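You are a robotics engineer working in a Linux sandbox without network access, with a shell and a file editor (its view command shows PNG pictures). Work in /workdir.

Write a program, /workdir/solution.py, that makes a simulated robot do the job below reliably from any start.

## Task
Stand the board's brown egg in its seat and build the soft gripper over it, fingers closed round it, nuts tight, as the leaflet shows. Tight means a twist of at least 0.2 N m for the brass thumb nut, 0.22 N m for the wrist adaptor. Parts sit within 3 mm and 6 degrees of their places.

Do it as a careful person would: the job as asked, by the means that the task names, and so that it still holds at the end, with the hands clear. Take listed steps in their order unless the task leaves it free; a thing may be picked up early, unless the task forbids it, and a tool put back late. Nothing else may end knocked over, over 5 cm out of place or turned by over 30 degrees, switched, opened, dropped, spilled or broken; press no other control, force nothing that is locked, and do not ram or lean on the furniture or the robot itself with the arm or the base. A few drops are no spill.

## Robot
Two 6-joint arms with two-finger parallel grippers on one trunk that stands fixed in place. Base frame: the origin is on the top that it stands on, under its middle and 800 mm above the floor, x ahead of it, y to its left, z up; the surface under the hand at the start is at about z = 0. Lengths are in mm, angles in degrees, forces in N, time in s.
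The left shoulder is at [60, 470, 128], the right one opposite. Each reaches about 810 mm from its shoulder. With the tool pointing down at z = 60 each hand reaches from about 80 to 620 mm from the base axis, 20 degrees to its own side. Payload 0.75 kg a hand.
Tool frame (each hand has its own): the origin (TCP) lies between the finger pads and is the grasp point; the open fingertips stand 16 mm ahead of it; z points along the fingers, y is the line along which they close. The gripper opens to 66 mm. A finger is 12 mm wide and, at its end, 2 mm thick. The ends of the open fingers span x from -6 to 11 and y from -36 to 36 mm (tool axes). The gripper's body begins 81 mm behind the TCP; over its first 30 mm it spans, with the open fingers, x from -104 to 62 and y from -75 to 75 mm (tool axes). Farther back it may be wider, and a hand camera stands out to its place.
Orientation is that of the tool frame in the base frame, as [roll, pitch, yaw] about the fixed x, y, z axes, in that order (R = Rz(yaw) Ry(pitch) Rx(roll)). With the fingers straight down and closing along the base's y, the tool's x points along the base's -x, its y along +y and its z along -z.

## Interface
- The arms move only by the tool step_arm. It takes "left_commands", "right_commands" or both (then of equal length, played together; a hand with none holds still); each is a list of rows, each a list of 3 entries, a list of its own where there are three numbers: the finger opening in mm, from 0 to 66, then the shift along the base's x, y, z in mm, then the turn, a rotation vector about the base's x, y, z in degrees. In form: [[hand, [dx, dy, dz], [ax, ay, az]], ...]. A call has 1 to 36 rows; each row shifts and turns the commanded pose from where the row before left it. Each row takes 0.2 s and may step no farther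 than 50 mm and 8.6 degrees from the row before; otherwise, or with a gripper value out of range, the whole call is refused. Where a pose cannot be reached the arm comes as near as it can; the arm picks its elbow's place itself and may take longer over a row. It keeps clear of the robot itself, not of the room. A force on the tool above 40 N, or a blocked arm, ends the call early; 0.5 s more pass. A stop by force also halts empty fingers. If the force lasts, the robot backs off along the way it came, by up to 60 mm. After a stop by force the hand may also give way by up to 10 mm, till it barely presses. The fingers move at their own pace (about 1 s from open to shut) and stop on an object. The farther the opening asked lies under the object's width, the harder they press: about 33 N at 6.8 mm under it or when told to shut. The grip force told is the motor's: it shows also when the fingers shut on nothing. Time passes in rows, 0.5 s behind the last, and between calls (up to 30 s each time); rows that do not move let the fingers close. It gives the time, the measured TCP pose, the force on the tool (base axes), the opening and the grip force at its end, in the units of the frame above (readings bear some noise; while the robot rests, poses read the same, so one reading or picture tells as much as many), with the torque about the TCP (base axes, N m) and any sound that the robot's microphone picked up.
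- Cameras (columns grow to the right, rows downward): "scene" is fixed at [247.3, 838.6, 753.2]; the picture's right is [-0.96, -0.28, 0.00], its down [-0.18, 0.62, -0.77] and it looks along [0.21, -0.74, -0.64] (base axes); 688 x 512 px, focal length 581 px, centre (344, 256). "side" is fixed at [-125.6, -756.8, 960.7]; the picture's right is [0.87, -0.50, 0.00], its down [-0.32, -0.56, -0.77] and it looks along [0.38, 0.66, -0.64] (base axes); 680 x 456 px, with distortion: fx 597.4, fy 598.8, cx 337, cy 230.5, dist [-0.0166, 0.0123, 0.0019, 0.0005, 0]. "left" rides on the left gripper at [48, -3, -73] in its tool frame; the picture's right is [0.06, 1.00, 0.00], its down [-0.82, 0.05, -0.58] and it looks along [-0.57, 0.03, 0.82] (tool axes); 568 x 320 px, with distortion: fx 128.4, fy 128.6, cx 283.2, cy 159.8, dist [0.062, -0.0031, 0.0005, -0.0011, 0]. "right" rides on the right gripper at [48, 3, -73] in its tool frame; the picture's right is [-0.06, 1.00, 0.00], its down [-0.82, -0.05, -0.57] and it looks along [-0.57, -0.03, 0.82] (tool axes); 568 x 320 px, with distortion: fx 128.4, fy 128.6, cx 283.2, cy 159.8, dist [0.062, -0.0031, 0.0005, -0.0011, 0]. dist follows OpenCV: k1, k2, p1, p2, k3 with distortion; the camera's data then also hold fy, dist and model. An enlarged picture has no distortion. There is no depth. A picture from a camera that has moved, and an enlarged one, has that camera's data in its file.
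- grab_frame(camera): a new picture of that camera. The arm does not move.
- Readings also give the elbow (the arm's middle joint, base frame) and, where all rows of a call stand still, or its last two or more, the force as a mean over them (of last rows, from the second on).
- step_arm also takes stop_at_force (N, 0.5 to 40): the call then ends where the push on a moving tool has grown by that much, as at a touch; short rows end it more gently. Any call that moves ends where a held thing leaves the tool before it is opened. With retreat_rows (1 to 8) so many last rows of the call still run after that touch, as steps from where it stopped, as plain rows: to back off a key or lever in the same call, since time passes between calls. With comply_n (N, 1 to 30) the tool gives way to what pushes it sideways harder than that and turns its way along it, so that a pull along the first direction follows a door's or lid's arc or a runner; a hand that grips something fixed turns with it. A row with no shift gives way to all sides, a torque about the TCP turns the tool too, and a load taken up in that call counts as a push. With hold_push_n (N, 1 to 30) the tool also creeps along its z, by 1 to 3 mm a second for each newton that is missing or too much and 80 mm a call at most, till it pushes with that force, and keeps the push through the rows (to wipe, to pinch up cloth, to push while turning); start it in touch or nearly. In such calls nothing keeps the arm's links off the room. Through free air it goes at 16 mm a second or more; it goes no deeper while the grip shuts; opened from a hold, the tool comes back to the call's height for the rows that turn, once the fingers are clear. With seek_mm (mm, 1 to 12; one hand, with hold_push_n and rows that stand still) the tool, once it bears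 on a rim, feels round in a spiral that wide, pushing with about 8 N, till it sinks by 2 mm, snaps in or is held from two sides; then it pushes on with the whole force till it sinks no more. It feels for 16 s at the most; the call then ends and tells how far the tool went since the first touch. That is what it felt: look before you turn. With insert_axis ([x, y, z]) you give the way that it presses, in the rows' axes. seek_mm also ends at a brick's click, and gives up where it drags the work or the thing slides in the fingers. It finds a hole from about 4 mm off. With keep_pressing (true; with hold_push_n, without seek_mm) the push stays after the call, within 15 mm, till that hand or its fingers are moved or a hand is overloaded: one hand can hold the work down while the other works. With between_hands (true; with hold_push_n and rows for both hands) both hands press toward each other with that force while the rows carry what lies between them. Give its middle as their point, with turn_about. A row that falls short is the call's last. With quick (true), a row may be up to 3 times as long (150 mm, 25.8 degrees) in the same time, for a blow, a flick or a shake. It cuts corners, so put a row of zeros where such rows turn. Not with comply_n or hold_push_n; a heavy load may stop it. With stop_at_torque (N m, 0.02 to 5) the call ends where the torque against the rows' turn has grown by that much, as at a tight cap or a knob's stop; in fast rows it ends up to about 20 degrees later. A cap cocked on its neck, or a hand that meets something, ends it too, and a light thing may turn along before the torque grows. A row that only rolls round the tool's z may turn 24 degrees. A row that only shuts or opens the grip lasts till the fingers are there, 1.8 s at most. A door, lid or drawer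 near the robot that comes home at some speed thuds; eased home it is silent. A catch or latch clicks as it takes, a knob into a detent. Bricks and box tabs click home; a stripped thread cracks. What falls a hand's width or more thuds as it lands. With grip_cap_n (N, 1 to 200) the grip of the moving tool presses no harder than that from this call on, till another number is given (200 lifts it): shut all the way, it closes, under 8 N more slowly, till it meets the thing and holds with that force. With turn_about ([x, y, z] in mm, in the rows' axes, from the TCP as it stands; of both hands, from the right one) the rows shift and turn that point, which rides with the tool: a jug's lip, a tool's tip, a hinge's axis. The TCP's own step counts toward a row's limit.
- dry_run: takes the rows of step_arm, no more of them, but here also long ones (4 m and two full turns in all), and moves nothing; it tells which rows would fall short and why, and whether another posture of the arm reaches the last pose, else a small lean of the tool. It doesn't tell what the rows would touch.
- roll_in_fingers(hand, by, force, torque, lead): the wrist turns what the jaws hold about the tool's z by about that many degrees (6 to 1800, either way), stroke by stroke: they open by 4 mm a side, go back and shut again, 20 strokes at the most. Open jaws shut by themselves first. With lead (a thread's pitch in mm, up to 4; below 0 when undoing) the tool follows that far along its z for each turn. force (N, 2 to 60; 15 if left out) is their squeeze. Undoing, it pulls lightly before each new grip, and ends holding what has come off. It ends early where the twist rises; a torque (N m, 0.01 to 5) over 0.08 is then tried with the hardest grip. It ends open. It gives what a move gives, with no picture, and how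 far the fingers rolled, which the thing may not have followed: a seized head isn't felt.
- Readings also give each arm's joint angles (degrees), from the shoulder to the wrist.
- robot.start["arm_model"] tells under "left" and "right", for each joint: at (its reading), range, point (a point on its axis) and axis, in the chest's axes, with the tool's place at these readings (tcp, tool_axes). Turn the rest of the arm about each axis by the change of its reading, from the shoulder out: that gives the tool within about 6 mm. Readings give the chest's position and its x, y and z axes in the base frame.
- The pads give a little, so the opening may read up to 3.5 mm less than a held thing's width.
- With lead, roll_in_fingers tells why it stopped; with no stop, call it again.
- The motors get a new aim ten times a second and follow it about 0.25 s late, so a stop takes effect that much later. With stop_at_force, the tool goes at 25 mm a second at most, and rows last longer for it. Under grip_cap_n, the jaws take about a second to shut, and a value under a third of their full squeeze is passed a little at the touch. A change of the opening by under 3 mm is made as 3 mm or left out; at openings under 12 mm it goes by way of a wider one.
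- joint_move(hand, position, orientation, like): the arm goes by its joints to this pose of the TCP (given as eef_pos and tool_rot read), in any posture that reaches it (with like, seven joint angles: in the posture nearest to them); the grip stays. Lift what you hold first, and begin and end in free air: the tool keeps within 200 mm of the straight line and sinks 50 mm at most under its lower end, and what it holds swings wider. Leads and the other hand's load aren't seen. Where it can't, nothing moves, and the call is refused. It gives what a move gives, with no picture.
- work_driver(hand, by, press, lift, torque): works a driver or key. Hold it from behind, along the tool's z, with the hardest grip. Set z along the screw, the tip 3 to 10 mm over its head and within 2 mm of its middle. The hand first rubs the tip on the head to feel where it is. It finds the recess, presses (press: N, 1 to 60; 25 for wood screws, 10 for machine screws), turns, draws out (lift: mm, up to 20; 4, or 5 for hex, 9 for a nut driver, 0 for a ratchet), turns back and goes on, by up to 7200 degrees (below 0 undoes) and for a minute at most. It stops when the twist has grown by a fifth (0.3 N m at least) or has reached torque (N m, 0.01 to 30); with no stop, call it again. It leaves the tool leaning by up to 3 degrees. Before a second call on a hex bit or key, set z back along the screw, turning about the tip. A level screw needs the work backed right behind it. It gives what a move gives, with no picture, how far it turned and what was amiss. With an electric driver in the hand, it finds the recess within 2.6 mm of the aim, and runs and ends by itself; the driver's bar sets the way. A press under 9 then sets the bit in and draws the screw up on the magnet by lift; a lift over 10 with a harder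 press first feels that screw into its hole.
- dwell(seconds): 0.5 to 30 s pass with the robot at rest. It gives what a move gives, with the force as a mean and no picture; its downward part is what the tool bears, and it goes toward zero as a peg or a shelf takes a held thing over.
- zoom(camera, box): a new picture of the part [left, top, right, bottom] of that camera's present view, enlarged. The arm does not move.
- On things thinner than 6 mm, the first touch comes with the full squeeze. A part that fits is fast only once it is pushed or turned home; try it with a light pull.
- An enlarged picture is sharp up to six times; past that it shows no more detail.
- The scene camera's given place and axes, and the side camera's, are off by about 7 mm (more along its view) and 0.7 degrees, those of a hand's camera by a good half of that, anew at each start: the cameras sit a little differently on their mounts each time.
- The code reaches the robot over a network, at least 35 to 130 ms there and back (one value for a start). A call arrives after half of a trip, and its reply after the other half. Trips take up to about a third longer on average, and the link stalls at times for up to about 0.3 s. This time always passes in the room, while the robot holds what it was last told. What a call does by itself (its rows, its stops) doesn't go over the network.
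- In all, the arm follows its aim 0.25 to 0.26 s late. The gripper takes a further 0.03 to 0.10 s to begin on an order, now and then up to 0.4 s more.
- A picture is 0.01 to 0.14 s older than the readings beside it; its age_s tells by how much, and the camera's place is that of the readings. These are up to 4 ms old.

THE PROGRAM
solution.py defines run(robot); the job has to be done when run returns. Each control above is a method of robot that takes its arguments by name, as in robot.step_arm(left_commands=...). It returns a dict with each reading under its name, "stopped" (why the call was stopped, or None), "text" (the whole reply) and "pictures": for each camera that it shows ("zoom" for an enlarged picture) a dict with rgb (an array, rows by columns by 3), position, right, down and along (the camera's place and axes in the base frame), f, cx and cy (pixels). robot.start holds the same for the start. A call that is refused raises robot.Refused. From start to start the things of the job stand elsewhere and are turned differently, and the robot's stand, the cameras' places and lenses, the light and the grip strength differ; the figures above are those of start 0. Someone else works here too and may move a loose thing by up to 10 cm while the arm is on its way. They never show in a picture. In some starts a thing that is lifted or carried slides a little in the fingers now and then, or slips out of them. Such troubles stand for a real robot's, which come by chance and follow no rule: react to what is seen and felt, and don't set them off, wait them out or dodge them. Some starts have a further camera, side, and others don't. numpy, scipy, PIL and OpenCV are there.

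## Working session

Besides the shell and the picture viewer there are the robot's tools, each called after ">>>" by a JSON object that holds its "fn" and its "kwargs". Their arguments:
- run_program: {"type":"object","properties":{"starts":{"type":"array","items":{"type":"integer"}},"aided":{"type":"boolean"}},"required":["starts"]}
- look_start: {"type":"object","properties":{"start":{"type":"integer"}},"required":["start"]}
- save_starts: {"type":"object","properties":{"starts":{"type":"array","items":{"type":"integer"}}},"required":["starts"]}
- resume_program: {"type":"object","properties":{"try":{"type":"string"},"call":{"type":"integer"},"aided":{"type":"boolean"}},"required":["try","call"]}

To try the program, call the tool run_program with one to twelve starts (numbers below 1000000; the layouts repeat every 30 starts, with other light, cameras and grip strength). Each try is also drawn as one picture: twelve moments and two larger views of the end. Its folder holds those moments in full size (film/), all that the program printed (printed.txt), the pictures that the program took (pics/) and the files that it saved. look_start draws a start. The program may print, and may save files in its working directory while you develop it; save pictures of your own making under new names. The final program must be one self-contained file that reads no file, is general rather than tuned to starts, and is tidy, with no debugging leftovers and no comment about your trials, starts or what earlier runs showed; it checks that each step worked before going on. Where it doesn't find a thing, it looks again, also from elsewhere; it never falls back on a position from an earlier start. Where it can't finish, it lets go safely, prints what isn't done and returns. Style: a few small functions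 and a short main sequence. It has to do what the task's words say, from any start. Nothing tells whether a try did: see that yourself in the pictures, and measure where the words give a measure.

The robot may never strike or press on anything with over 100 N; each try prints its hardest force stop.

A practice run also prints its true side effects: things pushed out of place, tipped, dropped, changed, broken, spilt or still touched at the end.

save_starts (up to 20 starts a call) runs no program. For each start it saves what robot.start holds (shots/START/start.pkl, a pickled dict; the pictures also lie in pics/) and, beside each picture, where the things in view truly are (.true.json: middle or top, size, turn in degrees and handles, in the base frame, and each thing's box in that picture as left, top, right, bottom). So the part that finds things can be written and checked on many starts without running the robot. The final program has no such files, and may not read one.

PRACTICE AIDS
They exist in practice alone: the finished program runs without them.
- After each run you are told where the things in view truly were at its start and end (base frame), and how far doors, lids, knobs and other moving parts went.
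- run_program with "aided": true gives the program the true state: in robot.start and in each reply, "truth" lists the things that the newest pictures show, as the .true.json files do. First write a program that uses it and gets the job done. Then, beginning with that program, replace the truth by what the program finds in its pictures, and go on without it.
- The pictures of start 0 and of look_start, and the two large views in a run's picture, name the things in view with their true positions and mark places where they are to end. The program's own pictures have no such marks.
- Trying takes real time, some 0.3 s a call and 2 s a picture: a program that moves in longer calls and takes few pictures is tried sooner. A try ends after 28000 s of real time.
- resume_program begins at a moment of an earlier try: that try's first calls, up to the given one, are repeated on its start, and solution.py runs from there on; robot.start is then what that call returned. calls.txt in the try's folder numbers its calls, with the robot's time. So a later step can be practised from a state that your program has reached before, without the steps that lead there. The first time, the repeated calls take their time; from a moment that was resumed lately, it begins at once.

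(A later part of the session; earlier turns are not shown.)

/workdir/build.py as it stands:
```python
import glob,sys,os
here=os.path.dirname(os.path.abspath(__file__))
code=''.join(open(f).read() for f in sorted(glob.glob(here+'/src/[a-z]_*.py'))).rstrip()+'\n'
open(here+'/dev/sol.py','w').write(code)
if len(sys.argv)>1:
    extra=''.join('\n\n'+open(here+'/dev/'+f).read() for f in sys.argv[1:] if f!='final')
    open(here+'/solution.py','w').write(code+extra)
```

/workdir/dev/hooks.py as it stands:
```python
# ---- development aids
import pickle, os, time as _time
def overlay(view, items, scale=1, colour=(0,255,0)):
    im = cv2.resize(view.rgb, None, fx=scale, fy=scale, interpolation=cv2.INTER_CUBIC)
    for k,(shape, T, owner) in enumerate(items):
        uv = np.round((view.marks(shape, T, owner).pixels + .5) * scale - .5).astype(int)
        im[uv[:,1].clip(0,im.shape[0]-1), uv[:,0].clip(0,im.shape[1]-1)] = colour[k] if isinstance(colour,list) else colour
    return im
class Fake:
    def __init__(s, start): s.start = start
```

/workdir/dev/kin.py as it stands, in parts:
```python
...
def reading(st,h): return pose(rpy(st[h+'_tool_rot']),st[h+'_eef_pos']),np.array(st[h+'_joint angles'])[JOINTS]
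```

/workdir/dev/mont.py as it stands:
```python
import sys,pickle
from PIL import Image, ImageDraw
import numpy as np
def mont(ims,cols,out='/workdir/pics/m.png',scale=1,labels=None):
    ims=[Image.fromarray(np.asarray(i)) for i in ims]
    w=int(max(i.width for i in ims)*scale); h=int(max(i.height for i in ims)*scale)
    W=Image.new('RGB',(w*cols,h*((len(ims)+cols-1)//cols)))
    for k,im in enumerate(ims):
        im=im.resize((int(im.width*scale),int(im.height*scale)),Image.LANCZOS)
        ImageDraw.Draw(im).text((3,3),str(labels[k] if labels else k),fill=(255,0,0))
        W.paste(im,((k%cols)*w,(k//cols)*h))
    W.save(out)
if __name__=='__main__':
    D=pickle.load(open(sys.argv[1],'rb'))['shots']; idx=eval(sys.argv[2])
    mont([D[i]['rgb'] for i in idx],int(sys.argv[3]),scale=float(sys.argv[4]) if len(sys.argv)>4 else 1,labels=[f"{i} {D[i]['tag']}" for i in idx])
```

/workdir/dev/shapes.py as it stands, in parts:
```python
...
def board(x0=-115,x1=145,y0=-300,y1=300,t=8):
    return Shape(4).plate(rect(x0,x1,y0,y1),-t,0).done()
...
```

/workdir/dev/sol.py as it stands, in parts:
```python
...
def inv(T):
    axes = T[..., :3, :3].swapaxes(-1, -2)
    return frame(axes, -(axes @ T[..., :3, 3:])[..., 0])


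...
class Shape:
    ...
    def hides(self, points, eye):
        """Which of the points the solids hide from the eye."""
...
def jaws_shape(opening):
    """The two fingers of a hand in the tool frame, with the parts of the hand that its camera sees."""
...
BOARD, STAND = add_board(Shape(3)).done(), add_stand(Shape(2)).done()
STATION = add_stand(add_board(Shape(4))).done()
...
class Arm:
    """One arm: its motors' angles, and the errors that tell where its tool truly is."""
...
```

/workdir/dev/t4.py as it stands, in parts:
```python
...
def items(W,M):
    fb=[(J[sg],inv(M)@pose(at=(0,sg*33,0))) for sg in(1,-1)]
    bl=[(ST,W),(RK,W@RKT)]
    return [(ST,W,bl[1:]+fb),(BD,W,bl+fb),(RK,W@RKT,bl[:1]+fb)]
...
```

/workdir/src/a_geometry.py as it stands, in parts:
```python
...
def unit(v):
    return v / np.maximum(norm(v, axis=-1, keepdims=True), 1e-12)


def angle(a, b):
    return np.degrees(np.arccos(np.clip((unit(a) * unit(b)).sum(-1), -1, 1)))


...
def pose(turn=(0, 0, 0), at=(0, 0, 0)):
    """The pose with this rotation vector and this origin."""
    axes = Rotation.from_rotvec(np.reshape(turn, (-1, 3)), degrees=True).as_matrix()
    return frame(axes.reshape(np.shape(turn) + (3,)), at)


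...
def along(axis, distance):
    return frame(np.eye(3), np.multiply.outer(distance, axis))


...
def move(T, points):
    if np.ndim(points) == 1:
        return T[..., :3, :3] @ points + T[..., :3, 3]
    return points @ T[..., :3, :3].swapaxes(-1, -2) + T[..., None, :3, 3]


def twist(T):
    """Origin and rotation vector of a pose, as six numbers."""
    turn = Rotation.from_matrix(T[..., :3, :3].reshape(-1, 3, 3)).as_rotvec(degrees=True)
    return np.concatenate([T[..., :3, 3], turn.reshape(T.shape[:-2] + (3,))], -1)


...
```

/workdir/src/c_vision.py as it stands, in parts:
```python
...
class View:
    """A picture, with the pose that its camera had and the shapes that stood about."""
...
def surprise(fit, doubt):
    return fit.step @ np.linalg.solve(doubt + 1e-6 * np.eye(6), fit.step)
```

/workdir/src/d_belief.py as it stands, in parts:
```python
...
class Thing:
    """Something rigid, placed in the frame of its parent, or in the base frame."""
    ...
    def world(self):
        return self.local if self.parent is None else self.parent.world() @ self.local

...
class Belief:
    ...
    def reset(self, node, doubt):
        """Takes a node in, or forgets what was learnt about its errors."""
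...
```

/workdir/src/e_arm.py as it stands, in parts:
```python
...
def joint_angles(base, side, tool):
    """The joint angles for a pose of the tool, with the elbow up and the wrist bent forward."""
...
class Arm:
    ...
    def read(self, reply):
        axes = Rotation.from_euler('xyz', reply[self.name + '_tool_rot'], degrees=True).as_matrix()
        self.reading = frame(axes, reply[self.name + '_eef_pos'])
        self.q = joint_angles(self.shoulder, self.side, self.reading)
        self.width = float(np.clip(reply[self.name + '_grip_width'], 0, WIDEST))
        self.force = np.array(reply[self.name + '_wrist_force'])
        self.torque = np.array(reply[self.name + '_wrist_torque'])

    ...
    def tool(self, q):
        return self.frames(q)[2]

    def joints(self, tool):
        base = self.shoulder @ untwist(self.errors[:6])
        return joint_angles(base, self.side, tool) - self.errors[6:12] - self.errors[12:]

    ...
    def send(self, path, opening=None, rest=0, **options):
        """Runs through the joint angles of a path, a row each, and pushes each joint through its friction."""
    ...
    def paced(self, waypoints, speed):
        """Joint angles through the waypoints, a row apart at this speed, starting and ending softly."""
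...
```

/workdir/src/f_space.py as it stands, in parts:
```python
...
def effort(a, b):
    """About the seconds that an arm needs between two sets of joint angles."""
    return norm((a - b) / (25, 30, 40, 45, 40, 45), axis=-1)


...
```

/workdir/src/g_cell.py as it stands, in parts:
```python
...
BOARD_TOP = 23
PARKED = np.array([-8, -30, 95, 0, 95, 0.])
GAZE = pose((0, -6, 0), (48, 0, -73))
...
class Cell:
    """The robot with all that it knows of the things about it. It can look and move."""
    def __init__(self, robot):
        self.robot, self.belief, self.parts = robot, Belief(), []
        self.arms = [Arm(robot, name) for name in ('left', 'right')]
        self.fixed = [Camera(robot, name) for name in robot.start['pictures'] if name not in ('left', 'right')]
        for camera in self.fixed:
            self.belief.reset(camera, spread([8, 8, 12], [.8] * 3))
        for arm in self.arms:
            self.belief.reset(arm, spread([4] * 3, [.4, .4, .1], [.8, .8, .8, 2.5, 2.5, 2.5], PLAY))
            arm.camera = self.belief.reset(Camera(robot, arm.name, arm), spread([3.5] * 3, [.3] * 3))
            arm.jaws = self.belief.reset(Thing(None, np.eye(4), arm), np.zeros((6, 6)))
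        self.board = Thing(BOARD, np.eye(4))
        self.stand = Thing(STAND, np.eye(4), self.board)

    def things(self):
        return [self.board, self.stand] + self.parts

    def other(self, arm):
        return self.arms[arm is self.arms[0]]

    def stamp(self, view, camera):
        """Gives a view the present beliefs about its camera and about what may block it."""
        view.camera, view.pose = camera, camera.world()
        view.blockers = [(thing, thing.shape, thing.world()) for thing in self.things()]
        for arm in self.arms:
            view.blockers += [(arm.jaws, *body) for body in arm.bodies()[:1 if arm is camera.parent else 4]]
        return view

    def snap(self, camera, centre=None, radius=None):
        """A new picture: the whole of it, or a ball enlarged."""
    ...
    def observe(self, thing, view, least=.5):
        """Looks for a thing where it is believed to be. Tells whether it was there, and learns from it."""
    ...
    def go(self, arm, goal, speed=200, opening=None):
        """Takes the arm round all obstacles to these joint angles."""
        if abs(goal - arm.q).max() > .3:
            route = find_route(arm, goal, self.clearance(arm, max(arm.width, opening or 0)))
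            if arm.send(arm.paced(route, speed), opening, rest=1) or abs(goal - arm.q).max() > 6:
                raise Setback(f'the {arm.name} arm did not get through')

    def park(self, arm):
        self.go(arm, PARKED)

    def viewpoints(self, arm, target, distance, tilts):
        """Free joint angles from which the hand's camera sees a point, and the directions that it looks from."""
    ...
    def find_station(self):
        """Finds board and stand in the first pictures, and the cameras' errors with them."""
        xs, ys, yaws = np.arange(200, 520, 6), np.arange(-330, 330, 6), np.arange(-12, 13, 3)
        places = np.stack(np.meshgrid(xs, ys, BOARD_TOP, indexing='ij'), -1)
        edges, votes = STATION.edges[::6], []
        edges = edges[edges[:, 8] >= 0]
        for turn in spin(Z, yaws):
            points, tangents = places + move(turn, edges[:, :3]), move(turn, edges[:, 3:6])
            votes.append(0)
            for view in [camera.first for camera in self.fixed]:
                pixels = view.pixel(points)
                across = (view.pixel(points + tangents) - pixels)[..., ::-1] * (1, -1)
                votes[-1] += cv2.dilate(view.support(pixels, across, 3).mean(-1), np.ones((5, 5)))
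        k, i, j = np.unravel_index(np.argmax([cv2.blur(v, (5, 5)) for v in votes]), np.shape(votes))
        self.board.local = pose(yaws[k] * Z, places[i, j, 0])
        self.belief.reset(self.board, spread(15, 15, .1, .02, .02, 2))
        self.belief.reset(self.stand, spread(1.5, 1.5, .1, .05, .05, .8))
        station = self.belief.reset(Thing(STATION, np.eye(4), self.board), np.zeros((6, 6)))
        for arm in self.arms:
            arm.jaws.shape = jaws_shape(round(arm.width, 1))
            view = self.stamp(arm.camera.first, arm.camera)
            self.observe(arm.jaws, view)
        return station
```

```bash
cd /workdir; python3 - <<'E'
import re
s=open('src/g_cell.py').read()
s=s.replace('''        station = self.belief.reset(Thing(STATION, np.eye(4), self.board), np.zeros((6, 6)))
        for arm in self.arms:
            arm.jaws.shape = jaws_shape(round(arm.width, 1))
            view = self.stamp(arm.camera.first, arm.camera)
            self.observe(arm.jaws, view)
        return station
''','''        self.belief.reset(self.station, np.zeros((6, 6)))
        for camera in self.fixed:
            self.observe(self.station, self.stamp(camera.first, camera), .6)
        for arm in self.arms:
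            self.bearings(self.stamp(arm.camera.first, arm.camera))

    def bearings(self, view):
        """Learns from a whole picture of a hand's camera where that camera is."""
        arm = view.camera.parent
        if arm.load is None:
            arm.jaws.shape = jaws_shape(round(arm.width, 1))
            self.observe(arm.jaws, view, .7)
        return self.observe(self.station, view, .66)

    def survey(self, spots):
        """Pictures from the hands' cameras that show each spot from two sides, as far as that can be."""
        views, seen, options = [], [], []
        targets = np.unique((spots / (140, 170, 1000)).round(), axis=0) * (140, 170, 0) + BOARD_TOP * Z
        for arm in self.arms:
            self.park(arm)
        for arm in self.arms:
            for q in np.vstack([self.viewpoints(arm, target, 380, (10, 30))[0] for target in targets]):
                eye = arm.tool(q) @ GAZE
                x, y, z = move(inv(eye), spots).T
                hidden = STATION.hides(move(inv(self.board.world()), spots), (inv(self.board.world()) @ eye)[:3, 3])
                shown = (abs(x) < .28 * z) & (abs(y) < .66 * z) & (z < 480) & ~hidden
                options.append((arm, q, shown[:, None] * unit(eye[:3, 3] - spots)))
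        rays, needs = np.array([option[2] for option in options]), np.ones((len(options), len(spots)))
        while len(views) < 12:
            gains = (needs * rays.any(2)).sum(1)
            best = np.argmax(gains / [6 + effort(arm.q, q) + 3 * (abs(self.other(arm).q - PARKED).max() > 9)
                                      for arm, q, _ in options])
            if gains[best] < .012 * len(spots):
                break
            arm, q, shown = options[best]
            self.park(self.other(arm))
            self.go(arm, q)
            self.bearings(self.snap(arm.camera))
            views.append(self.snap(arm.camera, move(arm.world() @ GAZE, 380 * Z), 160))
            self.observe(self.station, views[-1], .66)
            views[-1].on_board = inv(self.board.world()) @ views[-1].pose
            needs = np.where(shown.any(1), np.where(angle(rays, shown) > 20, needs - .6, needs * .2), needs).clip(0)
        for view in views:
            view.pose = self.board.world() @ view.on_board
            view.blockers = [(t, t.shape, t.world()) for t in self.things()] + view.blockers[len(self.things()):]
        return views
''')
s=s.replace('''        self.stand = Thing(STAND, np.eye(4), self.board)
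''','''        self.stand, self.station = Thing(STAND, np.eye(4), self.board), Thing(STATION, np.eye(4), self.board)
''')
open('src/g_cell.py','w').write(s)
E
cat >> dev/hooks.py <<'E'
import sys, io
_G = globals()
class _P(pickle.Pickler):
    def persistent_id(s, o):
        if isinstance(o, Shape):
            for k, v in _G.items():
                if v is o and k.isupper(): return k
        if type(o).__name__ == 'Kind':
            return 'KIND:' + o.name
        if o is _G.get('_ROBOT', 0): return 'ROBOT'
class _U(pickle.Unpickler):
    def persistent_load(s, k):
        if k.startswith('KIND:'): return [v for v in _G.values() if type(v).__name__ == 'Kind' and v.name == k[5:]][0]
        return _G.get('_ROBOT') if k == 'ROBOT' else _G[k]
    def find_class(s, m, n):
        if m == 'SOL': return _G[n]
        return super().find_class(m, n)
def _vget(s):
    d = dict(s.__dict__); d['image'] = None; d['maps'] = {}; d['rgb'] = cv2.imencode('.png', s.rgb)[1]; return d
def _vset(s, d):
    s.__dict__.update(d); s.rgb = cv2.imdecode(s.rgb, 1); s.image = cv2.GaussianBlur(np.sqrt(s.rgb.astype(np.float32) + 4) * 16, (0, 0), .8)
View.__getstate__, View.__setstate__ = _vget, _vset
import types
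_M = sys.modules['SOL'] = types.ModuleType('SOL')
for _k, _v in list(_G.items()):
    if isinstance(_v, type) and _v.__module__ in (View.__module__, 'SOL') and not _k.startswith('_'):
        setattr(_M, _k, _v)
for _v in list(vars(_M).values()):
    if isinstance(_v, type): _v.__module__ = 'SOL'
def save(obj, name):
    with open(name, 'wb') as f: _P(f).dump(obj)
def load(name):
    with open(name, 'rb') as f: return _U(f).load()
np.set_printoptions(suppress=True, linewidth=190, precision=1)
_LOG = []
def log(*a):
    if not _LOG: _LOG.append(open('log.txt', 'a'))
    print(*a, file=_LOG[0], flush=True)
E
cat > dev/r_survey.py <<'E'
def run(robot):
    _G['_ROBOT'] = robot
    _t = track
    def tr(*a, **k):
        f = _t(*a, **k); log('   track', 'station' if a[0] is STATION else 'jaws', a[3].camera.name, f'{a[3].focal[0]:.0f} score {f.score:.2f} seen {f.seen:.0f} surprise {surprise(f,a[2]):.0f}', f.step); return f
    _G['track'] = tr
    t0 = _time.process_time()
    c = Cell(robot); c.find_station()
    spots = np.stack(np.meshgrid(np.arange(-290, 220, 30), np.arange(-360, 340, 30), 5), -1).reshape(-1, 3)
    views = c.survey(move(c.board.world(), spots))
    log(len(views), 'cpu', _time.process_time() - t0, [a.errors for a in c.arms], twist(c.board.world()))
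    save((c, views), 'survey.pkl')
E
python3 build.py hooks.py r_survey.py
```

```text
(no output)
```

>>> {"fn": "run_program", "kwargs": {"starts": [0,1]}}

```text
start 0: the program crashed; ended at 39 s after 26 calls; force stops 0; side effects: none; picture: runs/011_start0/film.png
truly, at the start (base frame, mm): egg seat middle [219.0, 205.0, 18.0], turned 95.0 degrees; test egg middle [342.0, 362.0, 51.0], turned 94.0 degrees; gripper palm middle [490.0, 352.0, 52.0], turned -42.0 degrees; bellows finger middle [457.0, -44.0, 109.0], turned 0.0 degrees; seal ring middle [518.0, -156.0, 21.0], turned 102.0 degrees; bellows finger middle [457.0, -100.0, 109.0], turned 0.0 degrees; seal ring middle [413.0, -22.0, 28.0], turned 82.0 degrees; bellows finger middle [457.0, -156.0, 109.0], turned 0.0 degrees; seal ring middle [282.0, 184.0, 28.0], turned -9.0 degrees; air manifold middle [280.0, -65.0, 29.0], turned -90.0 degrees; brass thumb nut middle [347.0, 276.0, 30.0], turned -73.0 degrees; brass thumb nut middle [295.0, 284.0, 30.0], turned -174.0 degrees; brass thumb nut middle [263.0, 66.0, 30.0], turned -74.0 degrees; wrist adaptor middle [302.0, -194.0, 45.0], turned -32.0 degrees; inlet coupling middle [195.0, 256.0, 7.0], turned 111.0 degrees; trial stand middle [376.0, 100.0, 110.0], turned -90.0 degrees
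truly, at the end (base frame, mm): egg seat middle [219.0, 205.0, 18.0], turned 95.0 degrees; test egg middle [342.0, 362.0, 51.0], turned 94.0 degrees; gripper palm middle [490.0, 352.0, 52.0], turned -42.0 degrees; bellows finger middle [457.0, -44.0, 109.0], turned 0.0 degrees; seal ring middle [518.0, -156.0, 21.0], turned 102.0 degrees; bellows finger middle [457.0, -100.0, 109.0], turned 0.0 degrees; seal ring middle [413.0, -22.0, 28.0], turned 82.0 degrees; bellows finger middle [457.0, -156.0, 109.0], turned 0.0 degrees; seal ring middle [282.0, 184.0, 28.0], turned -9.0 degrees; air manifold middle [280.0, -65.0, 29.0], turned -90.0 degrees; brass thumb nut middle [347.0, 276.0, 30.0], turned -73.0 degrees; brass thumb nut middle [295.0, 284.0, 30.0], turned -174.0 degrees; brass thumb nut middle [263.0, 66.0, 30.0], turned -74.0 degrees; wrist adaptor middle [302.0, -194.0, 45.0], turned -32.0 degrees; inlet coupling middle [195.0, 256.0, 7.0], turned 111.0 degrees; left soft finger tip middle [305.0, -654.0, 108.0], turned to -0.0 degrees (shut 0.0, open 40.0)
truly, parts that move: left soft finger lower link turns from 0 (shut) to 40 (open) degrees: -0.1 at the start, -0.1 to -0.1 on the way, -0.1 at the end; left soft finger tip turns from 0 (shut) to 40 (open) degrees: -0 at the start, -0 to -0 on the way, -0 at the end
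Traceback (most recent call last):
  File "solution.py", line 1050, in run
    views = c.survey(move(c.board.world(), spots))
  File "solution.py", line 979, in survey
    self.go(arm, q)
    ~~~~~~~^^^^^^^^
  File "solution.py", line 912, in go
    raise Setback(f'the {arm.name} arm did not get through')
SOL.Setback: the left arm did not get through

start 1: the program ran to its end; ended at 69 s after 46 calls; force stops 0; side effects: none; picture: runs/011_start1/film.png
truly, at the start (base frame, mm): egg seat middle [217.0, 31.0, 18.0], turned 91.0 degrees; test egg middle [73.0, 232.0, 20.0], turned -135.0 degrees; gripper palm middle [501.0, 202.0, 52.0], turned 166.0 degrees; bellows finger middle [456.0, -144.0, 109.0], turned 0.0 degrees; seal ring middle [340.0, 204.0, 28.0], turned 77.0 degrees; bellows finger middle [456.0, -200.0, 109.0], turned 0.0 degrees; seal ring middle [397.0, -149.0, 28.0], turned -166.0 degrees; bellows finger middle [456.0, -256.0, 109.0], turned 0.0 degrees; seal ring middle [502.0, -144.0, 28.0], turned 51.0 degrees; air manifold middle [376.0, -286.0, 29.0], turned 49.0 degrees; brass thumb nut middle [347.0, 260.0, 30.0], turned -90.0 degrees; brass thumb nut middle [478.0, 90.0, 30.0], turned -5.0 degrees; brass thumb nut middle [269.0, 113.0, 30.0], turned 53.0 degrees; wrist adaptor middle [253.0, -336.0, 21.0], turned 0.0 degrees; inlet coupling middle [332.0, 101.0, 30.0], turned 3.0 degrees; trial stand middle [376.0, 0.0, 110.0], turned -90.0 degrees
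truly, at the end (base frame, mm): egg seat middle [217.0, 31.0, 18.0], turned 91.0 degrees; test egg middle [73.0, 232.0, 20.0], turned -135.0 degrees; gripper palm middle [501.0, 202.0, 52.0], turned 166.0 degrees; bellows finger middle [456.0, -144.0, 109.0], turned 0.0 degrees; seal ring middle [340.0, 204.0, 28.0], turned 77.0 degrees; bellows finger middle [456.0, -200.0, 109.0], turned 0.0 degrees; seal ring middle [397.0, -149.0, 28.0], turned -166.0 degrees; bellows finger middle [456.0, -256.0, 109.0], turned 0.0 degrees; seal ring middle [502.0, -144.0, 28.0], turned 51.0 degrees; air manifold middle [376.0, -286.0, 29.0], turned 49.0 degrees; brass thumb nut middle [347.0, 260.0, 30.0], turned -90.0 degrees; brass thumb nut middle [478.0, 90.0, 30.0], turned -5.0 degrees; brass thumb nut middle [269.0, 113.0, 30.0], turned 53.0 degrees; wrist adaptor middle [253.0, -336.0, 21.0], turned 0.0 degrees; inlet coupling middle [332.0, 101.0, 30.0], turned 3.0 degrees; trial stand middle [376.0, 0.0, 110.0], turned -90.0 degrees
truly, parts that move: left soft finger tip turns from 0 (shut) to 40 (open) degrees: -0 at the start, -0 to -0 on the way, -0 at the end
```

```bash
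cd /workdir; cat runs/011_start0/log.txt; echo; cat runs/011_start1/log.txt; tail -12 runs/011_start0/calls.txt | cut -c1-300; cd dev; cat > v1.py <<'E'
from sol import *
exec(open('hooks.py').read())
from mont import mont
c,views=load(sys.argv[1]+'/survey.pkl')
mont([overlay(v,[(STATION,c.board.world(),None)]) if 0 else v.rgb for v in views],3,scale=.9)
E
python3 v1.py ../runs/011_start1
```

```text
   track station scene 581 score 0.82 seen 579 surprise 4 [ -0.6 -12.3 -12.5   1.1  -0.    0.1]
   track station side 597 score 0.76 seen 426 surprise 1 [-4.3 -2.8 12.2  0.5  0.1 -0.4]
   track jaws left 128 score 0.87 seen 152 surprise 3 [ 4.7 -0.8 -2.8  0.1 -0.2  0.1]
   track station left 128 score 0.79 seen 328 surprise 2 [10.5  7.5 -0.7  2.2 -1.2 -0.7]
   track jaws right 128 score 0.85 seen 142 surprise 2 [-0.2  2.2  0.7  0.2 -0.1 -0.3]
   track station right 128 score 0.72 seen 448 surprise 2 [-9.9 14.8  7.1  2.6  0.4  2.1]
   track jaws left 128 score 0.86 seen 153 surprise 0 [ 0.  -0.  -0.2  0.1 -0.  -0. ]
   track station left 128 score 0.82 seen 112 surprise 3 [-4.8  0.3 -6.1  0.2  1.  -0.3]
   track station left 304 score 0.78 seen 235 surprise 15 [ 0.4 -2.4 -1.5  0.1 -0.2  0.1]
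   track jaws left 128 score 0.87 seen 153 surprise 1 [-0.   0.  -0.  -0.  -0.1  0.1]
   track station left 128 score 0.80 seen 428 surprise 1 [-0.2 -0.  -0.   0.1  0.  -0. ]
   track station left 305 score 0.81 seen 515 surprise 7 [-0.3  0.1  0.6  0.   0.1  0. ]
   track jaws left 128 score 0.83 seen 153 surprise 0 [-0.  0. -0. -0. -0. -0.]
   track station left 128 score 0.71 seen 483 surprise 2 [-0.5  0.1  0.1 -0.1  0.1  0.2]
   track station left 305 score 0.72 seen 291 surprise 3 [-0.1 -0.   0.4  0.   0.1 -0. ]
   track jaws left 128 score 0.86 seen 153 surprise 0 [-0. -0. -0.  0. -0. -0.]
   track station left 128 score 0.83 seen 267 surprise 1 [-1.6 -0.6 -0.3 -0.   0.2 -0. ]
   track station left 306 score 0.82 seen 444 surprise 2 [-0.1 -0.1  0.  -0.   0.1  0.1]
   track jaws left 128 score 0.83 seen 153 surprise 0 [-0. -0. -0.  0.  0.  0.]
   track station left 128 score 0.80 seen 158 surprise 2 [-1.3  0.  -0.3 -0.   0.2  0. ]
   track station left 306 score 0.75 seen 200 surprise 4 [ 0.6 -0.1 -0.4 -0.1 -0.   0.1]
   track jaws left 128 score 0.85 seen 153 surprise 0 [-0. -0. -0. -0. -0.  0.]
   track station left 128 score 0.75 seen 393 surprise 0 [ 0.1  0.  -0.3  0.  -0.  -0. ]
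   track station left 306 score 0.80 seen 441 surprise 7 [-0.1 -0.5  0.2 -0.1  0.   0. ]
   track jaws left 128 score 0.87 seen 153 surprise 0 [-0. -0. -0.  0.  0.  0.]
   track station left 128 score 0.78 seen 424 surprise 0 [ 0.5  0.1  0.2 -0.  -0.1 -0. ]
   track station left 306 score 0.76 seen 588 surprise 8 [-0.6 -0.5  0.1 -0.   0.1  0.1]

   track station scene 586 score 0.81 seen 554 surprise 1 [ 3.2  4.9 -5.9  0.3 -0.4  0. ]
   track station side 546 score 0.80 seen 584 surprise 0 [-5.1 -1.9  5.2 -0.4  0.1 -0.3]
   track jaws left 128 score 0.87 seen 138 surprise 3 [-4.5 -1.5  1.5 -0.1 -0.2  0. ]
   track station left 128 score 0.81 seen 382 surprise 1 [-13.5   1.4  -3.6   0.3   2.2   0.7]
   track jaws right 128 score 0.85 seen 137 surprise 3 [-4.5  2.2  2.   0.1 -0.2 -0.1]
   track station right 128 score 0.78 seen 439 surprise 3 [-12.8   3.7   8.1   2.    1.5  -0.4]
   track jaws left 128 score 0.82 seen 138 surprise 1 [-0.1 -0.1  0.1 -0.1 -0.  -0. ]
   track station left 128 score 0.76 seen 306 surprise 1 [ 3.5 -1.8  3.9 -0.4 -0.2  0.2]
   track station left 326 score 0.79 seen 223 surprise 8 [-0.8 -0.  -0.1 -0.1 -0.1  0. ]
   track jaws left 128 score 0.83 seen 138 surprise 1 [-0.  0.  0.  0. -0. -0.]
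   track station left 128 score 0.67 seen 296 surprise 1 [ 1.2 -1.4  0.1 -0.2 -0.1  0.1]
   track station left 326 score 0.72 seen 307 surprise 2 [-0.2  0.3  0.2  0.  -0.   0.1]
   track jaws left 128 score 0.87 seen 137 surprise 1 [ 0.  0. -0.  0. -0.  0.]
   track station left 128 score 0.69 seen 497 surprise 2 [ 1.4 -0.9  0.4 -0.2 -0.2  0.2]
   track station left 326 score 0.74 seen 394 surprise 1 [-0.   0.  -0.1 -0.   0.  -0. ]
   track jaws left 128 score 0.86 seen 137 surprise 0 [-0.  0. -0.  0. -0.  0.]
   track station left 128 score 0.77 seen 389 surprise 1 [-0.2 -0.4  0.2  0.   0.  -0.1]
   track station left 326 score 0.76 seen 456 surprise 3 [-0.1 -0.1  0.1  0.   0.  -0. ]
   track jaws left 128 score 0.82 seen 136 surprise 1 [-0.1 -0.1  0.1  0.  -0.  -0. ]
   track station left 128 score 0.76 seen 229 surprise 0 [-0.   0.5 -0.5  0.1 -0.  -0. ]
   track station left 327 score 0.83 seen 193 surprise 3 [ 0.2 -0.3 -0.7  0.  -0.  -0. ]
   track jaws left 128 score 0.86 seen 136 surprise 0 [-0. -0. -0.  0. -0. -0.]
   track station left 128 score 0.73 seen 554 surprise 0 [ 0.4 -0.3  0.2 -0.  -0.   0. ]
   track station left 327 score 0.75 seen 435 surprise 5 [ 0.2  0.  -0.2 -0.   0.   0. ]
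   track jaws right 128 score 0.85 seen 138 surprise 0 [ 0.   0.  -0.1 -0.  -0.   0. ]
   track station right 128 score 0.82 seen 110 surprise 2 [ 0.9 -5.3  0.3 -0.1 -0.2 -0.1]
   track station right 323 score 0.76 seen 212 surprise 7 [-1.4 -1.1  3.   0.4 -0.  -0. ]
   track jaws right 128 score 0.82 seen 137 surprise 1 [-0.1  0.   0.3 -0.1 -0.1  0. ]
   track station right 128 score 0.75 seen 416 surprise 5 [ 0.   3.2  2.9  0.2  0.1 -0. ]
   track station right 324 score 0.75 seen 674 surprise 9 [-0.  -0.  -0.5 -0.3  0.  -0. ]
   track jaws right 128 score 0.87 seen 136 surprise 0 [-0.   0.   0.1 -0.  -0.   0. ]
   track station right 128 score 0.72 seen 423 surprise 2 [ 1.   0.5  0.6  0.2 -0.1 -0.2]
   track station right 324 score 0.70 seen 566 surprise 10 [-0.2  0.4 -0.   0.1 -0.1  0.1]
   track jaws left 128 score 0.87 seen 136 surprise 0 [ 0.  0. -0.  0. -0.  0.]
   track station left 128 score 0.78 seen 295 surprise 1 [-0.9 -0.9  0.4 -0.1  0.1  0. ]
   track station left 327 score 0.84 seen 163 surprise 3 [-0.4 -0.3 -0.1 -0.   0.   0. ]
   track jaws left 128 score 0.86 seen 136 surprise 0 [ 0. -0. -0. -0.  0. -0.]
   track station left 128 score 0.76 seen 456 surprise 4 [-1.1 -1.2  0.7 -0.1 -0.1 -0.1]
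   track station left 327 score 0.76 seen 610 surprise 4 [-0.1  0.2  0.1  0.1 -0.   0.1]
11 cpu 7.718222568000001 [array([-1.2, -2.7,  1.1,  0.1,  0. , -0. ,  0.7,  0. , -0. , -2.1, -1.1, -0.8, -0. ,  0. ,  0. , -0.1, -0. ,  0. ]), array([ 3.1,  5.6, -0.4, -0.1,  0.1,  0. ,  0.2, -0.5,  0.5, -2.3,  0. , -0.4,  0. , -0. , -0.1,  0. ,  0.1,  0. ])] [362.5  -1.1  23.   -0.   -0.    0. ]
15 26.8 s grab_frame
16 26.9 s zoom
17 28.9 s step_arm
18 29.0 s grab_frame
19 29.1 s zoom
20 31.4 s step_arm
21 31.4 s grab_frame
22 31.5 s zoom
23 34.6 s step_arm
24 34.6 s grab_frame
25 34.7 s zoom
26 39.4 s step_arm
```

View /workdir/pics/m.png

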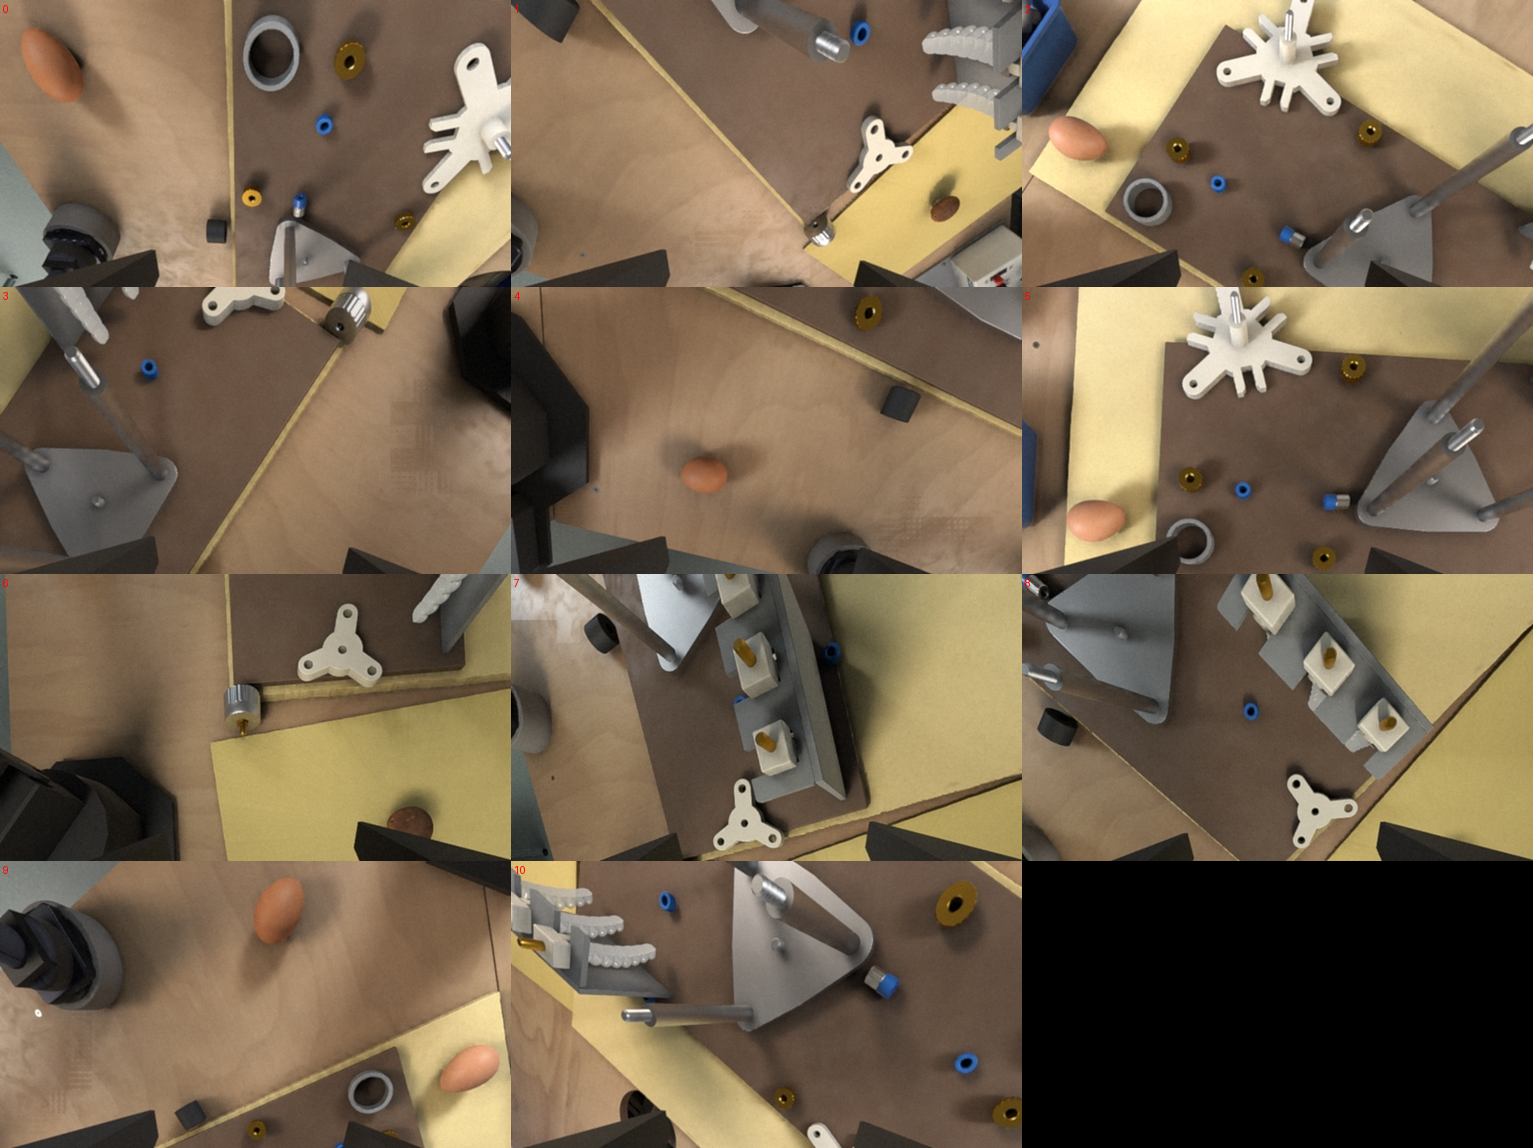

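```bash
cd /workdir; cat >> dev/hooks.py <<'E'
class Spy:
    """Counts calls and keeps the last reply."""
    def __init__(s, robot, n=0): s.r, s.n, s.start, s.Refused, s.last, s.time = robot, n, robot.start, robot.Refused, None, 0
    def __getattr__(s, k):
        def call(**kw):
            r = getattr(s.r, k)(**kw); s.n += 1; s.last = r; s.time = r.get('time', s.time)
            return r
        return call
_send = Arm.send
def _spied_send(s, path, *a, **k):
    q0 = s.q.copy(); r = _send(s, path, *a, **k); goal = np.reshape(path, (-1, 6))[-1]
    if r or abs(goal - s.q).max() > 2.5 or _G.get('VERBOSE'):
        log('   send', s.robot.n, s.name, len(np.reshape(path, (-1, 6))), 'rows from', q0, 'to', goal, 'miss', s.q - goal, 'F', s.force, r, s.robot.last['text'][:400].replace('\n', ' | ') if abs(goal - s.q).max() > 5 else '')
    return r
Arm.send = _spied_send
E
sed -i "s/_G\['_ROBOT'\] = robot/robot = _G['_ROBOT'] = Spy(robot)/; s/_G\['track'\] = tr/_G['VERBOSE']=1/" dev/r_survey.py; python3 build.py hooks.py r_survey.py
```

```text
(no output)
```

>>> {"fn": "run_program", "kwargs": {"starts": [0]}}

```text
start 0: the program ran to its end; ended at 65 s after 50 calls; force stops 0; side effects: none; picture: runs/012_start0/film.png
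truly, at the start (base frame, mm): egg seat middle [219.0, 205.0, 18.0], turned 95.0 degrees; test egg middle [342.0, 362.0, 51.0], turned 94.0 degrees; gripper palm middle [490.0, 352.0, 52.0], turned -42.0 degrees; bellows finger middle [457.0, -44.0, 109.0], turned 0.0 degrees; seal ring middle [518.0, -156.0, 21.0], turned 102.0 degrees; bellows finger middle [457.0, -100.0, 109.0], turned 0.0 degrees; seal ring middle [413.0, -22.0, 28.0], turned 82.0 degrees; bellows finger middle [457.0, -156.0, 109.0], turned 0.0 degrees; seal ring middle [282.0, 184.0, 28.0], turned -9.0 degrees; air manifold middle [280.0, -65.0, 29.0], turned -90.0 degrees; brass thumb nut middle [347.0, 276.0, 30.0], turned -73.0 degrees; brass thumb nut middle [295.0, 284.0, 30.0], turned -174.0 degrees; brass thumb nut middle [263.0, 66.0, 30.0], turned -74.0 degrees; wrist adaptor middle [302.0, -194.0, 45.0], turned -32.0 degrees; inlet coupling middle [195.0, 256.0, 7.0], turned 111.0 degrees; trial stand middle [376.0, 100.0, 110.0], turned -90.0 degrees
truly, at the end (base frame, mm): egg seat middle [219.0, 205.0, 18.0], turned 95.0 degrees; test egg middle [342.0, 362.0, 51.0], turned 94.0 degrees; gripper palm middle [490.0, 352.0, 52.0], turned -42.0 degrees; bellows finger middle [457.0, -44.0, 109.0], turned 0.0 degrees; seal ring middle [518.0, -156.0, 21.0], turned 102.0 degrees; bellows finger middle [457.0, -100.0, 109.0], turned 0.0 degrees; seal ring middle [413.0, -22.0, 28.0], turned 82.0 degrees; bellows finger middle [457.0, -156.0, 109.0], turned 0.0 degrees; seal ring middle [282.0, 184.0, 28.0], turned -9.0 degrees; air manifold middle [280.0, -65.0, 29.0], turned -90.0 degrees; brass thumb nut middle [347.0, 276.0, 30.0], turned -73.0 degrees; brass thumb nut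 middle [295.0, 284.0, 30.0], turned -174.0 degrees; brass thumb nut middle [263.0, 66.0, 30.0], turned -74.0 degrees; wrist adaptor middle [302.0, -194.0, 45.0], turned -32.0 degrees; inlet coupling middle [195.0, 256.0, 7.0], turned 111.0 degrees; trial stand middle [376.0, 100.0, 110.0], turned -90.0 degrees
truly, parts that move: left soft finger lower link turns from 0 (shut) to 40 (open) degrees: -0.1 at the start, -0.1 to -0.1 on the way, -0.1 at the end; left soft finger tip turns from 0 (shut) to 40 (open) degrees: -0 at the start, -0 to -0 on the way, -0 at the end
```

```bash
cd /workdir; cat runs/012_start0/log.txt
```

```text
   send 1 left 11 rows from [50.3  8.3 73.7  0.  99.3 50.1] to [ -8. -30.  95.   0.  95.   0.] miss [-1.1  0.5 -1.5  1.1  0.9 -0.8] F [ 3.9 -0.3  5.4] None 
   send 2 right 14 rows from [ 54.8  36.3  29.6  -0.  115.4  54.4] to [ -8. -30.  95.   0.  95.   0.] miss [-1.8  0.4 -1.6  1.9  1.2 -1.5] F [3.9 0.7 4.2] None 
   send 3 right 1 rows from [ -9.8 -29.6  93.4   1.9  96.2  -1.5] to [ -8. -30.  95.   0.  95.   0.] miss [-0.6 -0.2  0.1  0.2 -0.1 -0.4] F [ 3.6 -1.8  4.6] None 
   send 4 left 15 rows from [ -9.1 -29.5  93.5   1.1  95.9  -0.8] to [-37.9 -15.  106.   27.3 111.1  56.3] miss [ 0.2  0.1  0.5 -0.7 -0.1 -0. ] F [ 1.8 -0.4  2.3] None 
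   send 7 right 1 rows from [ -8.6 -30.2  95.1   0.2  94.9  -0.4] to [ -8. -30.  95.   0.  95.   0.] miss [ 0.4  0.3  0.2 -0.4 -0.2  0.4] F [-2.8 -2.2 -4. ] None 
   send 8 left 12 rows from [-37.8 -14.9 106.6  26.7 111.   56.3] to [29.3 13.4 72.5 33.7 94.6 90.9] miss [ 0.4  0.6  0.1 -0.6 -0.6  0.4] F [-8.5  5.1 -4.1] None 
   send 11 right 1 rows from [ -7.6 -29.7  95.2  -0.4  94.8   0.4] to [ -8. -30.  95.   0.  95.   0.] miss [-0.1 -0.2 -0.4  0.4  0.2 -0.5] F [ 0.7  1.1 -4.3] None 
   send 12 left 6 rows from [29.7 14.  72.6 33.1 94.1 91.3] to [ 56.9   8.6  79.2  18.9  63.4 141.1] miss [ 0.5  0.6 -0.9 -1.6  1.1  0.7] F [ 4.2 -6.6  2.2] None 
   send 15 right 1 rows from [ -8.1 -30.2  94.6   0.4  95.2  -0.5] to [ -8. -30.  95.   0.  95.   0.] miss [-0.   0.6 -0.1 -0.  -0.   0.1] F [-0.3 -1.8  3.7] None 
   send 16 left 7 rows from [ 57.5   9.1  78.4  17.3  64.6 141.8] to [ 60.8  -3.1  74.8  -8.3 104.9 132.8] miss [-0.3  0.2 -2.2  0.6  1.2 -0.8] F [-1.4  2.4 -5. ] None 
   send 19 right 1 rows from [ -8.  -29.4  94.9  -0.   95.    0.1] to [ -8. -30.  95.   0.  95.   0.] miss [ 0.3 -0.5 -0.1 -0.4  0.2  0.2] F [ 2.8 -2.8  3. ] None 
   send 20 left 5 rows from [ 60.5  -2.8  72.4  -7.8 106.3 132. ] to [ 68.1  -5.3  84.6 -23.  115.5 120.8] miss [-0.2 -0.4  0.6 -0.  -0.3 -0.4] F [ 2.9 -6.1  3.2] None 
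   send 23 right 1 rows from [ -7.7 -30.5  94.9  -0.4  95.2   0.2] to [ -8. -30.  95.   0.  95.   0.] miss [ 0.2  0.5  0.2  0.  -0.2  0.2] F [0.2 1.6 0. ] None 
   send 24 left 7 rows from [ 67.9  -5.7  85.2 -23.  115.2 120.4] to [ 60.3   8.7  63.    1.8  94.9 134.8] miss [ 0.2  0.1  1.  -0.2 -0.7  0.3] F [-4.4  7.5 -5.3] None 
   send 27 right 1 rows from [ -7.8 -29.5  95.2   0.   94.8   0.2] to [ -8. -30.  95.   0.  95.   0.] miss [-0.8 -0.5 -0.4  0.5  0.1 -0.9] F [ 1.4  1.6 -3.3] None 
   send 28 left 11 rows from [ 60.5   8.9  63.9   1.6  94.3 135.1] to [ 21.9  30.6  43.9  27.2  88.2 160.5] miss [ 0.   0.9 -1.3 -0.9  0.1  1. ] F [-4.4  0.7 -0.5] None 
   send 31 right 1 rows from [ -8.8 -30.5  94.6   0.5  95.1  -0.9] to [ -8. -30.  95.   0.  95.   0.] miss [ 0.5  0.7  0.1 -0.5 -0.1  0.6] F [ 0.1 -0.1  1.3] None 
   send 32 left 19 rows from [ 21.9  31.5  42.6  26.3  88.3 161.6] to [ 81.3  17.1  47.9  -4.3 109.1  94.3] miss [ 0.2  1.7 -2.3  0.8  2.4 -0.2] F [ 2.3 -7.4  3.1] None 
   send 35 right 1 rows from [ -7.5 -29.3  95.1  -0.5  94.9   0.6] to [ -8. -30.  95.   0.  95.   0.] miss [-0.3 -0.4 -0.4  0.3  0.4 -0.3] F [ 0.8  0.8 -2.7] None 
   send 36 left 7 rows from [ 81.4  18.8  45.5  -3.4 111.6  94.1] to [ 61.6  -2.1  81.  -23.3  90.2  58.8] miss [-0.8 -0.  -1.4  1.8  0.9 -1.9] F [ 3.5 -6.5  4.3] None 
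   send 39 left 10 rows from [ 60.8  -2.1  79.4 -21.5  91.1  56.8] to [ -8. -30.  95.   0.  95.   0.] miss [-2.  -0.4 -0.5  1.6  0.6 -1.3] F [ 3.2 -0.8  4.5] None 
   send 40 right 16 rows from [ -8.3 -30.4  94.6   0.3  95.4  -0.3] to [ 15.5   3.8  74.   25.   93.2 -72.4] miss [-0.9  0.9 -0.2  0.7  0.5 -0.2] F [-5.2 -1.7 -5.2] None 
   send 43 left 1 rows from [-10.  -30.4  94.5   1.6  95.6  -1.3] to [ -8. -30.  95.   0.  95.   0.] miss [-0.3  0.5  0.2  0.2 -0.4 -0.1] F [0.3 1.9 4.2] None 
   send 44 right 12 rows from [ 14.7   4.7  73.8  25.7  93.7 -72.6] to [  12.    18.    55.8   29.1  106.3 -145.1] miss [ 0.2  0.8 -0.5  1.2  0.9  0.4] F [-9.3 -1.2 -5.3] None 
   send 47 left 1 rows from [ -8.3 -29.5  95.2   0.2  94.6  -0.1] to [ -8. -30.  95.   0.  95.   0.] miss [ 0.4  0.1 -0.8 -0.4  0.8  0.3] F [-0.9  1.4 -4.2] None 
   send 48 right 14 rows from [  12.2   18.8   55.4   30.3  107.2 -144.8] to [  79.7    4.    85.3  -11.8   55.2 -157.7] miss [ 0.2  0.2  0.1  0.4  0.2 -0.9] F [1.6 7.8 2.8] None 
12 cpu 8.819343268999999 [array([-2.1,  2.3,  0.1, -0. , -0.6,  0. , -0.4,  0.6, -0.2,  2.6, -1.1,  0.1,  0. , -0. , -0.1,  0. ,  0. ,  0. ]), array([ 1.7, -0. ,  0.8, -0.1, -0.2,  0. ,  0.3,  0.4, -0.5, -1.9,  2. ,  1.9,  0. ,  0. ,  0. ,  0. , -0. , -0.1])] [360.   97.3  23.    0.    0.   -0.4]
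```

```bash
cd /workdir; cat > dev/r_noise.py <<'E'
def run(robot):
    robot = _G['_ROBOT'] = Spy(robot)
    arms = [Arm(robot, n) for n in ('left', 'right')]
    cmd = {a.name: a.reading.copy() for a in arms}
    rec = []
    raw = robot.r.step_arm
    def step_arm(**kw):
        r = raw(**kw); robot.last = r; robot.n += 1
        for a in arms:
            for _, s, t in kw.get(a.name + '_commands', []):
                cmd[a.name][:3, 3] += s; cmd[a.name][:3, :3] = pose(t)[:3, :3] @ cmd[a.name][:3, :3]
            a.read(r)
        rec.append((tag, r['time'], [(cmd[a.name].copy(), a.reading.copy(), joint_angles(a.shoulder, a.side, cmd[a.name]), a.q.copy(), a.lean.copy()) for a in arms]))
        return r
    robot.step_arm = step_arm
    rng = np.random.default_rng(1)
    L, R = arms
    tag = 'park'
    R.send(R.paced(PARKED, 200), rest=1)
    for k in range(8):
        q = np.array([rng.uniform(20, 60), rng.uniform(-5, 15), rng.uniform(50, 65), rng.uniform(-20, 20), rng.uniform(85, 110), rng.uniform(-40, 100)])
        if k % 3 == 2: q = PARKED + 0
        tag = 'big'; L.send(L.paced(q, 200 if k % 2 else 80), rest=1)
        tag = 'rest'; L.send([L.q], rest=3)
        for j in range(5):
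            tag = 'fix'; L.send([q], rest=k % 2 * 2)
        for j in range(4):
            g = L.joints(along(Z, -3. * (j + 1)) @ L.tool(q))
            tag = 'down'; L.send([g], rest=k % 2 * 2)
    pickle.dump(rec, open('rec.pkl', 'wb'))
E
python3 build.py hooks.py r_noise.py
```

```text
(no output)
```

>>> {"fn": "run_program", "kwargs": {"starts": [0]}}

```text
start 0: the program ran to its end; ended at 110 s after 89 calls; force stops 0; side effects: none; picture: runs/013_start0/film.png
truly, at the start (base frame, mm): egg seat middle [219.0, 205.0, 18.0], turned 95.0 degrees; test egg middle [342.0, 362.0, 51.0], turned 94.0 degrees; gripper palm middle [490.0, 352.0, 52.0], turned -42.0 degrees; bellows finger middle [457.0, -44.0, 109.0], turned 0.0 degrees; seal ring middle [518.0, -156.0, 21.0], turned 102.0 degrees; bellows finger middle [457.0, -100.0, 109.0], turned 0.0 degrees; seal ring middle [413.0, -22.0, 28.0], turned 82.0 degrees; bellows finger middle [457.0, -156.0, 109.0], turned 0.0 degrees; seal ring middle [282.0, 184.0, 28.0], turned -9.0 degrees; air manifold middle [280.0, -65.0, 29.0], turned -90.0 degrees; brass thumb nut middle [347.0, 276.0, 30.0], turned -73.0 degrees; brass thumb nut middle [295.0, 284.0, 30.0], turned -174.0 degrees; brass thumb nut middle [263.0, 66.0, 30.0], turned -74.0 degrees; wrist adaptor middle [302.0, -194.0, 45.0], turned -32.0 degrees; inlet coupling middle [195.0, 256.0, 7.0], turned 111.0 degrees; trial stand middle [376.0, 100.0, 110.0], turned -90.0 degrees
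truly, at the end (base frame, mm): egg seat middle [219.0, 205.0, 18.0], turned 95.0 degrees; test egg middle [342.0, 362.0, 51.0], turned 94.0 degrees; gripper palm middle [490.0, 352.0, 52.0], turned -42.0 degrees; bellows finger middle [457.0, -44.0, 109.0], turned 0.0 degrees; seal ring middle [518.0, -156.0, 21.0], turned 102.0 degrees; bellows finger middle [457.0, -100.0, 109.0], turned 0.0 degrees; seal ring middle [413.0, -22.0, 28.0], turned 82.0 degrees; bellows finger middle [457.0, -156.0, 109.0], turned 0.0 degrees; seal ring middle [282.0, 184.0, 28.0], turned -9.0 degrees; air manifold middle [280.0, -65.0, 29.0], turned -90.0 degrees; brass thumb nut middle [347.0, 276.0, 30.0], turned -73.0 degrees; brass thumb nut middle [295.0, 284.0, 30.0], turned -174.0 degrees; brass thumb nut middle [263.0, 66.0, 30.0], turned -74.0 degrees; wrist adaptor middle [302.0, -194.0, 45.0], turned -32.0 degrees; inlet coupling middle [195.0, 256.0, 7.0], turned 111.0 degrees; left soft finger tip middle [305.0, -654.0, 108.0], turned to -0.0 degrees (shut 0.0, open 40.0)
truly, parts that move: left soft finger lower link turns from 0 (shut) to 40 (open) degrees: -0.1 at the start, -0.1 to -0.1 on the way, -0.1 at the end; left soft finger tip turns from 0 (shut) to 40 (open) degrees: -0 at the start, -0 to -0 on the way, -0 at the end
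```

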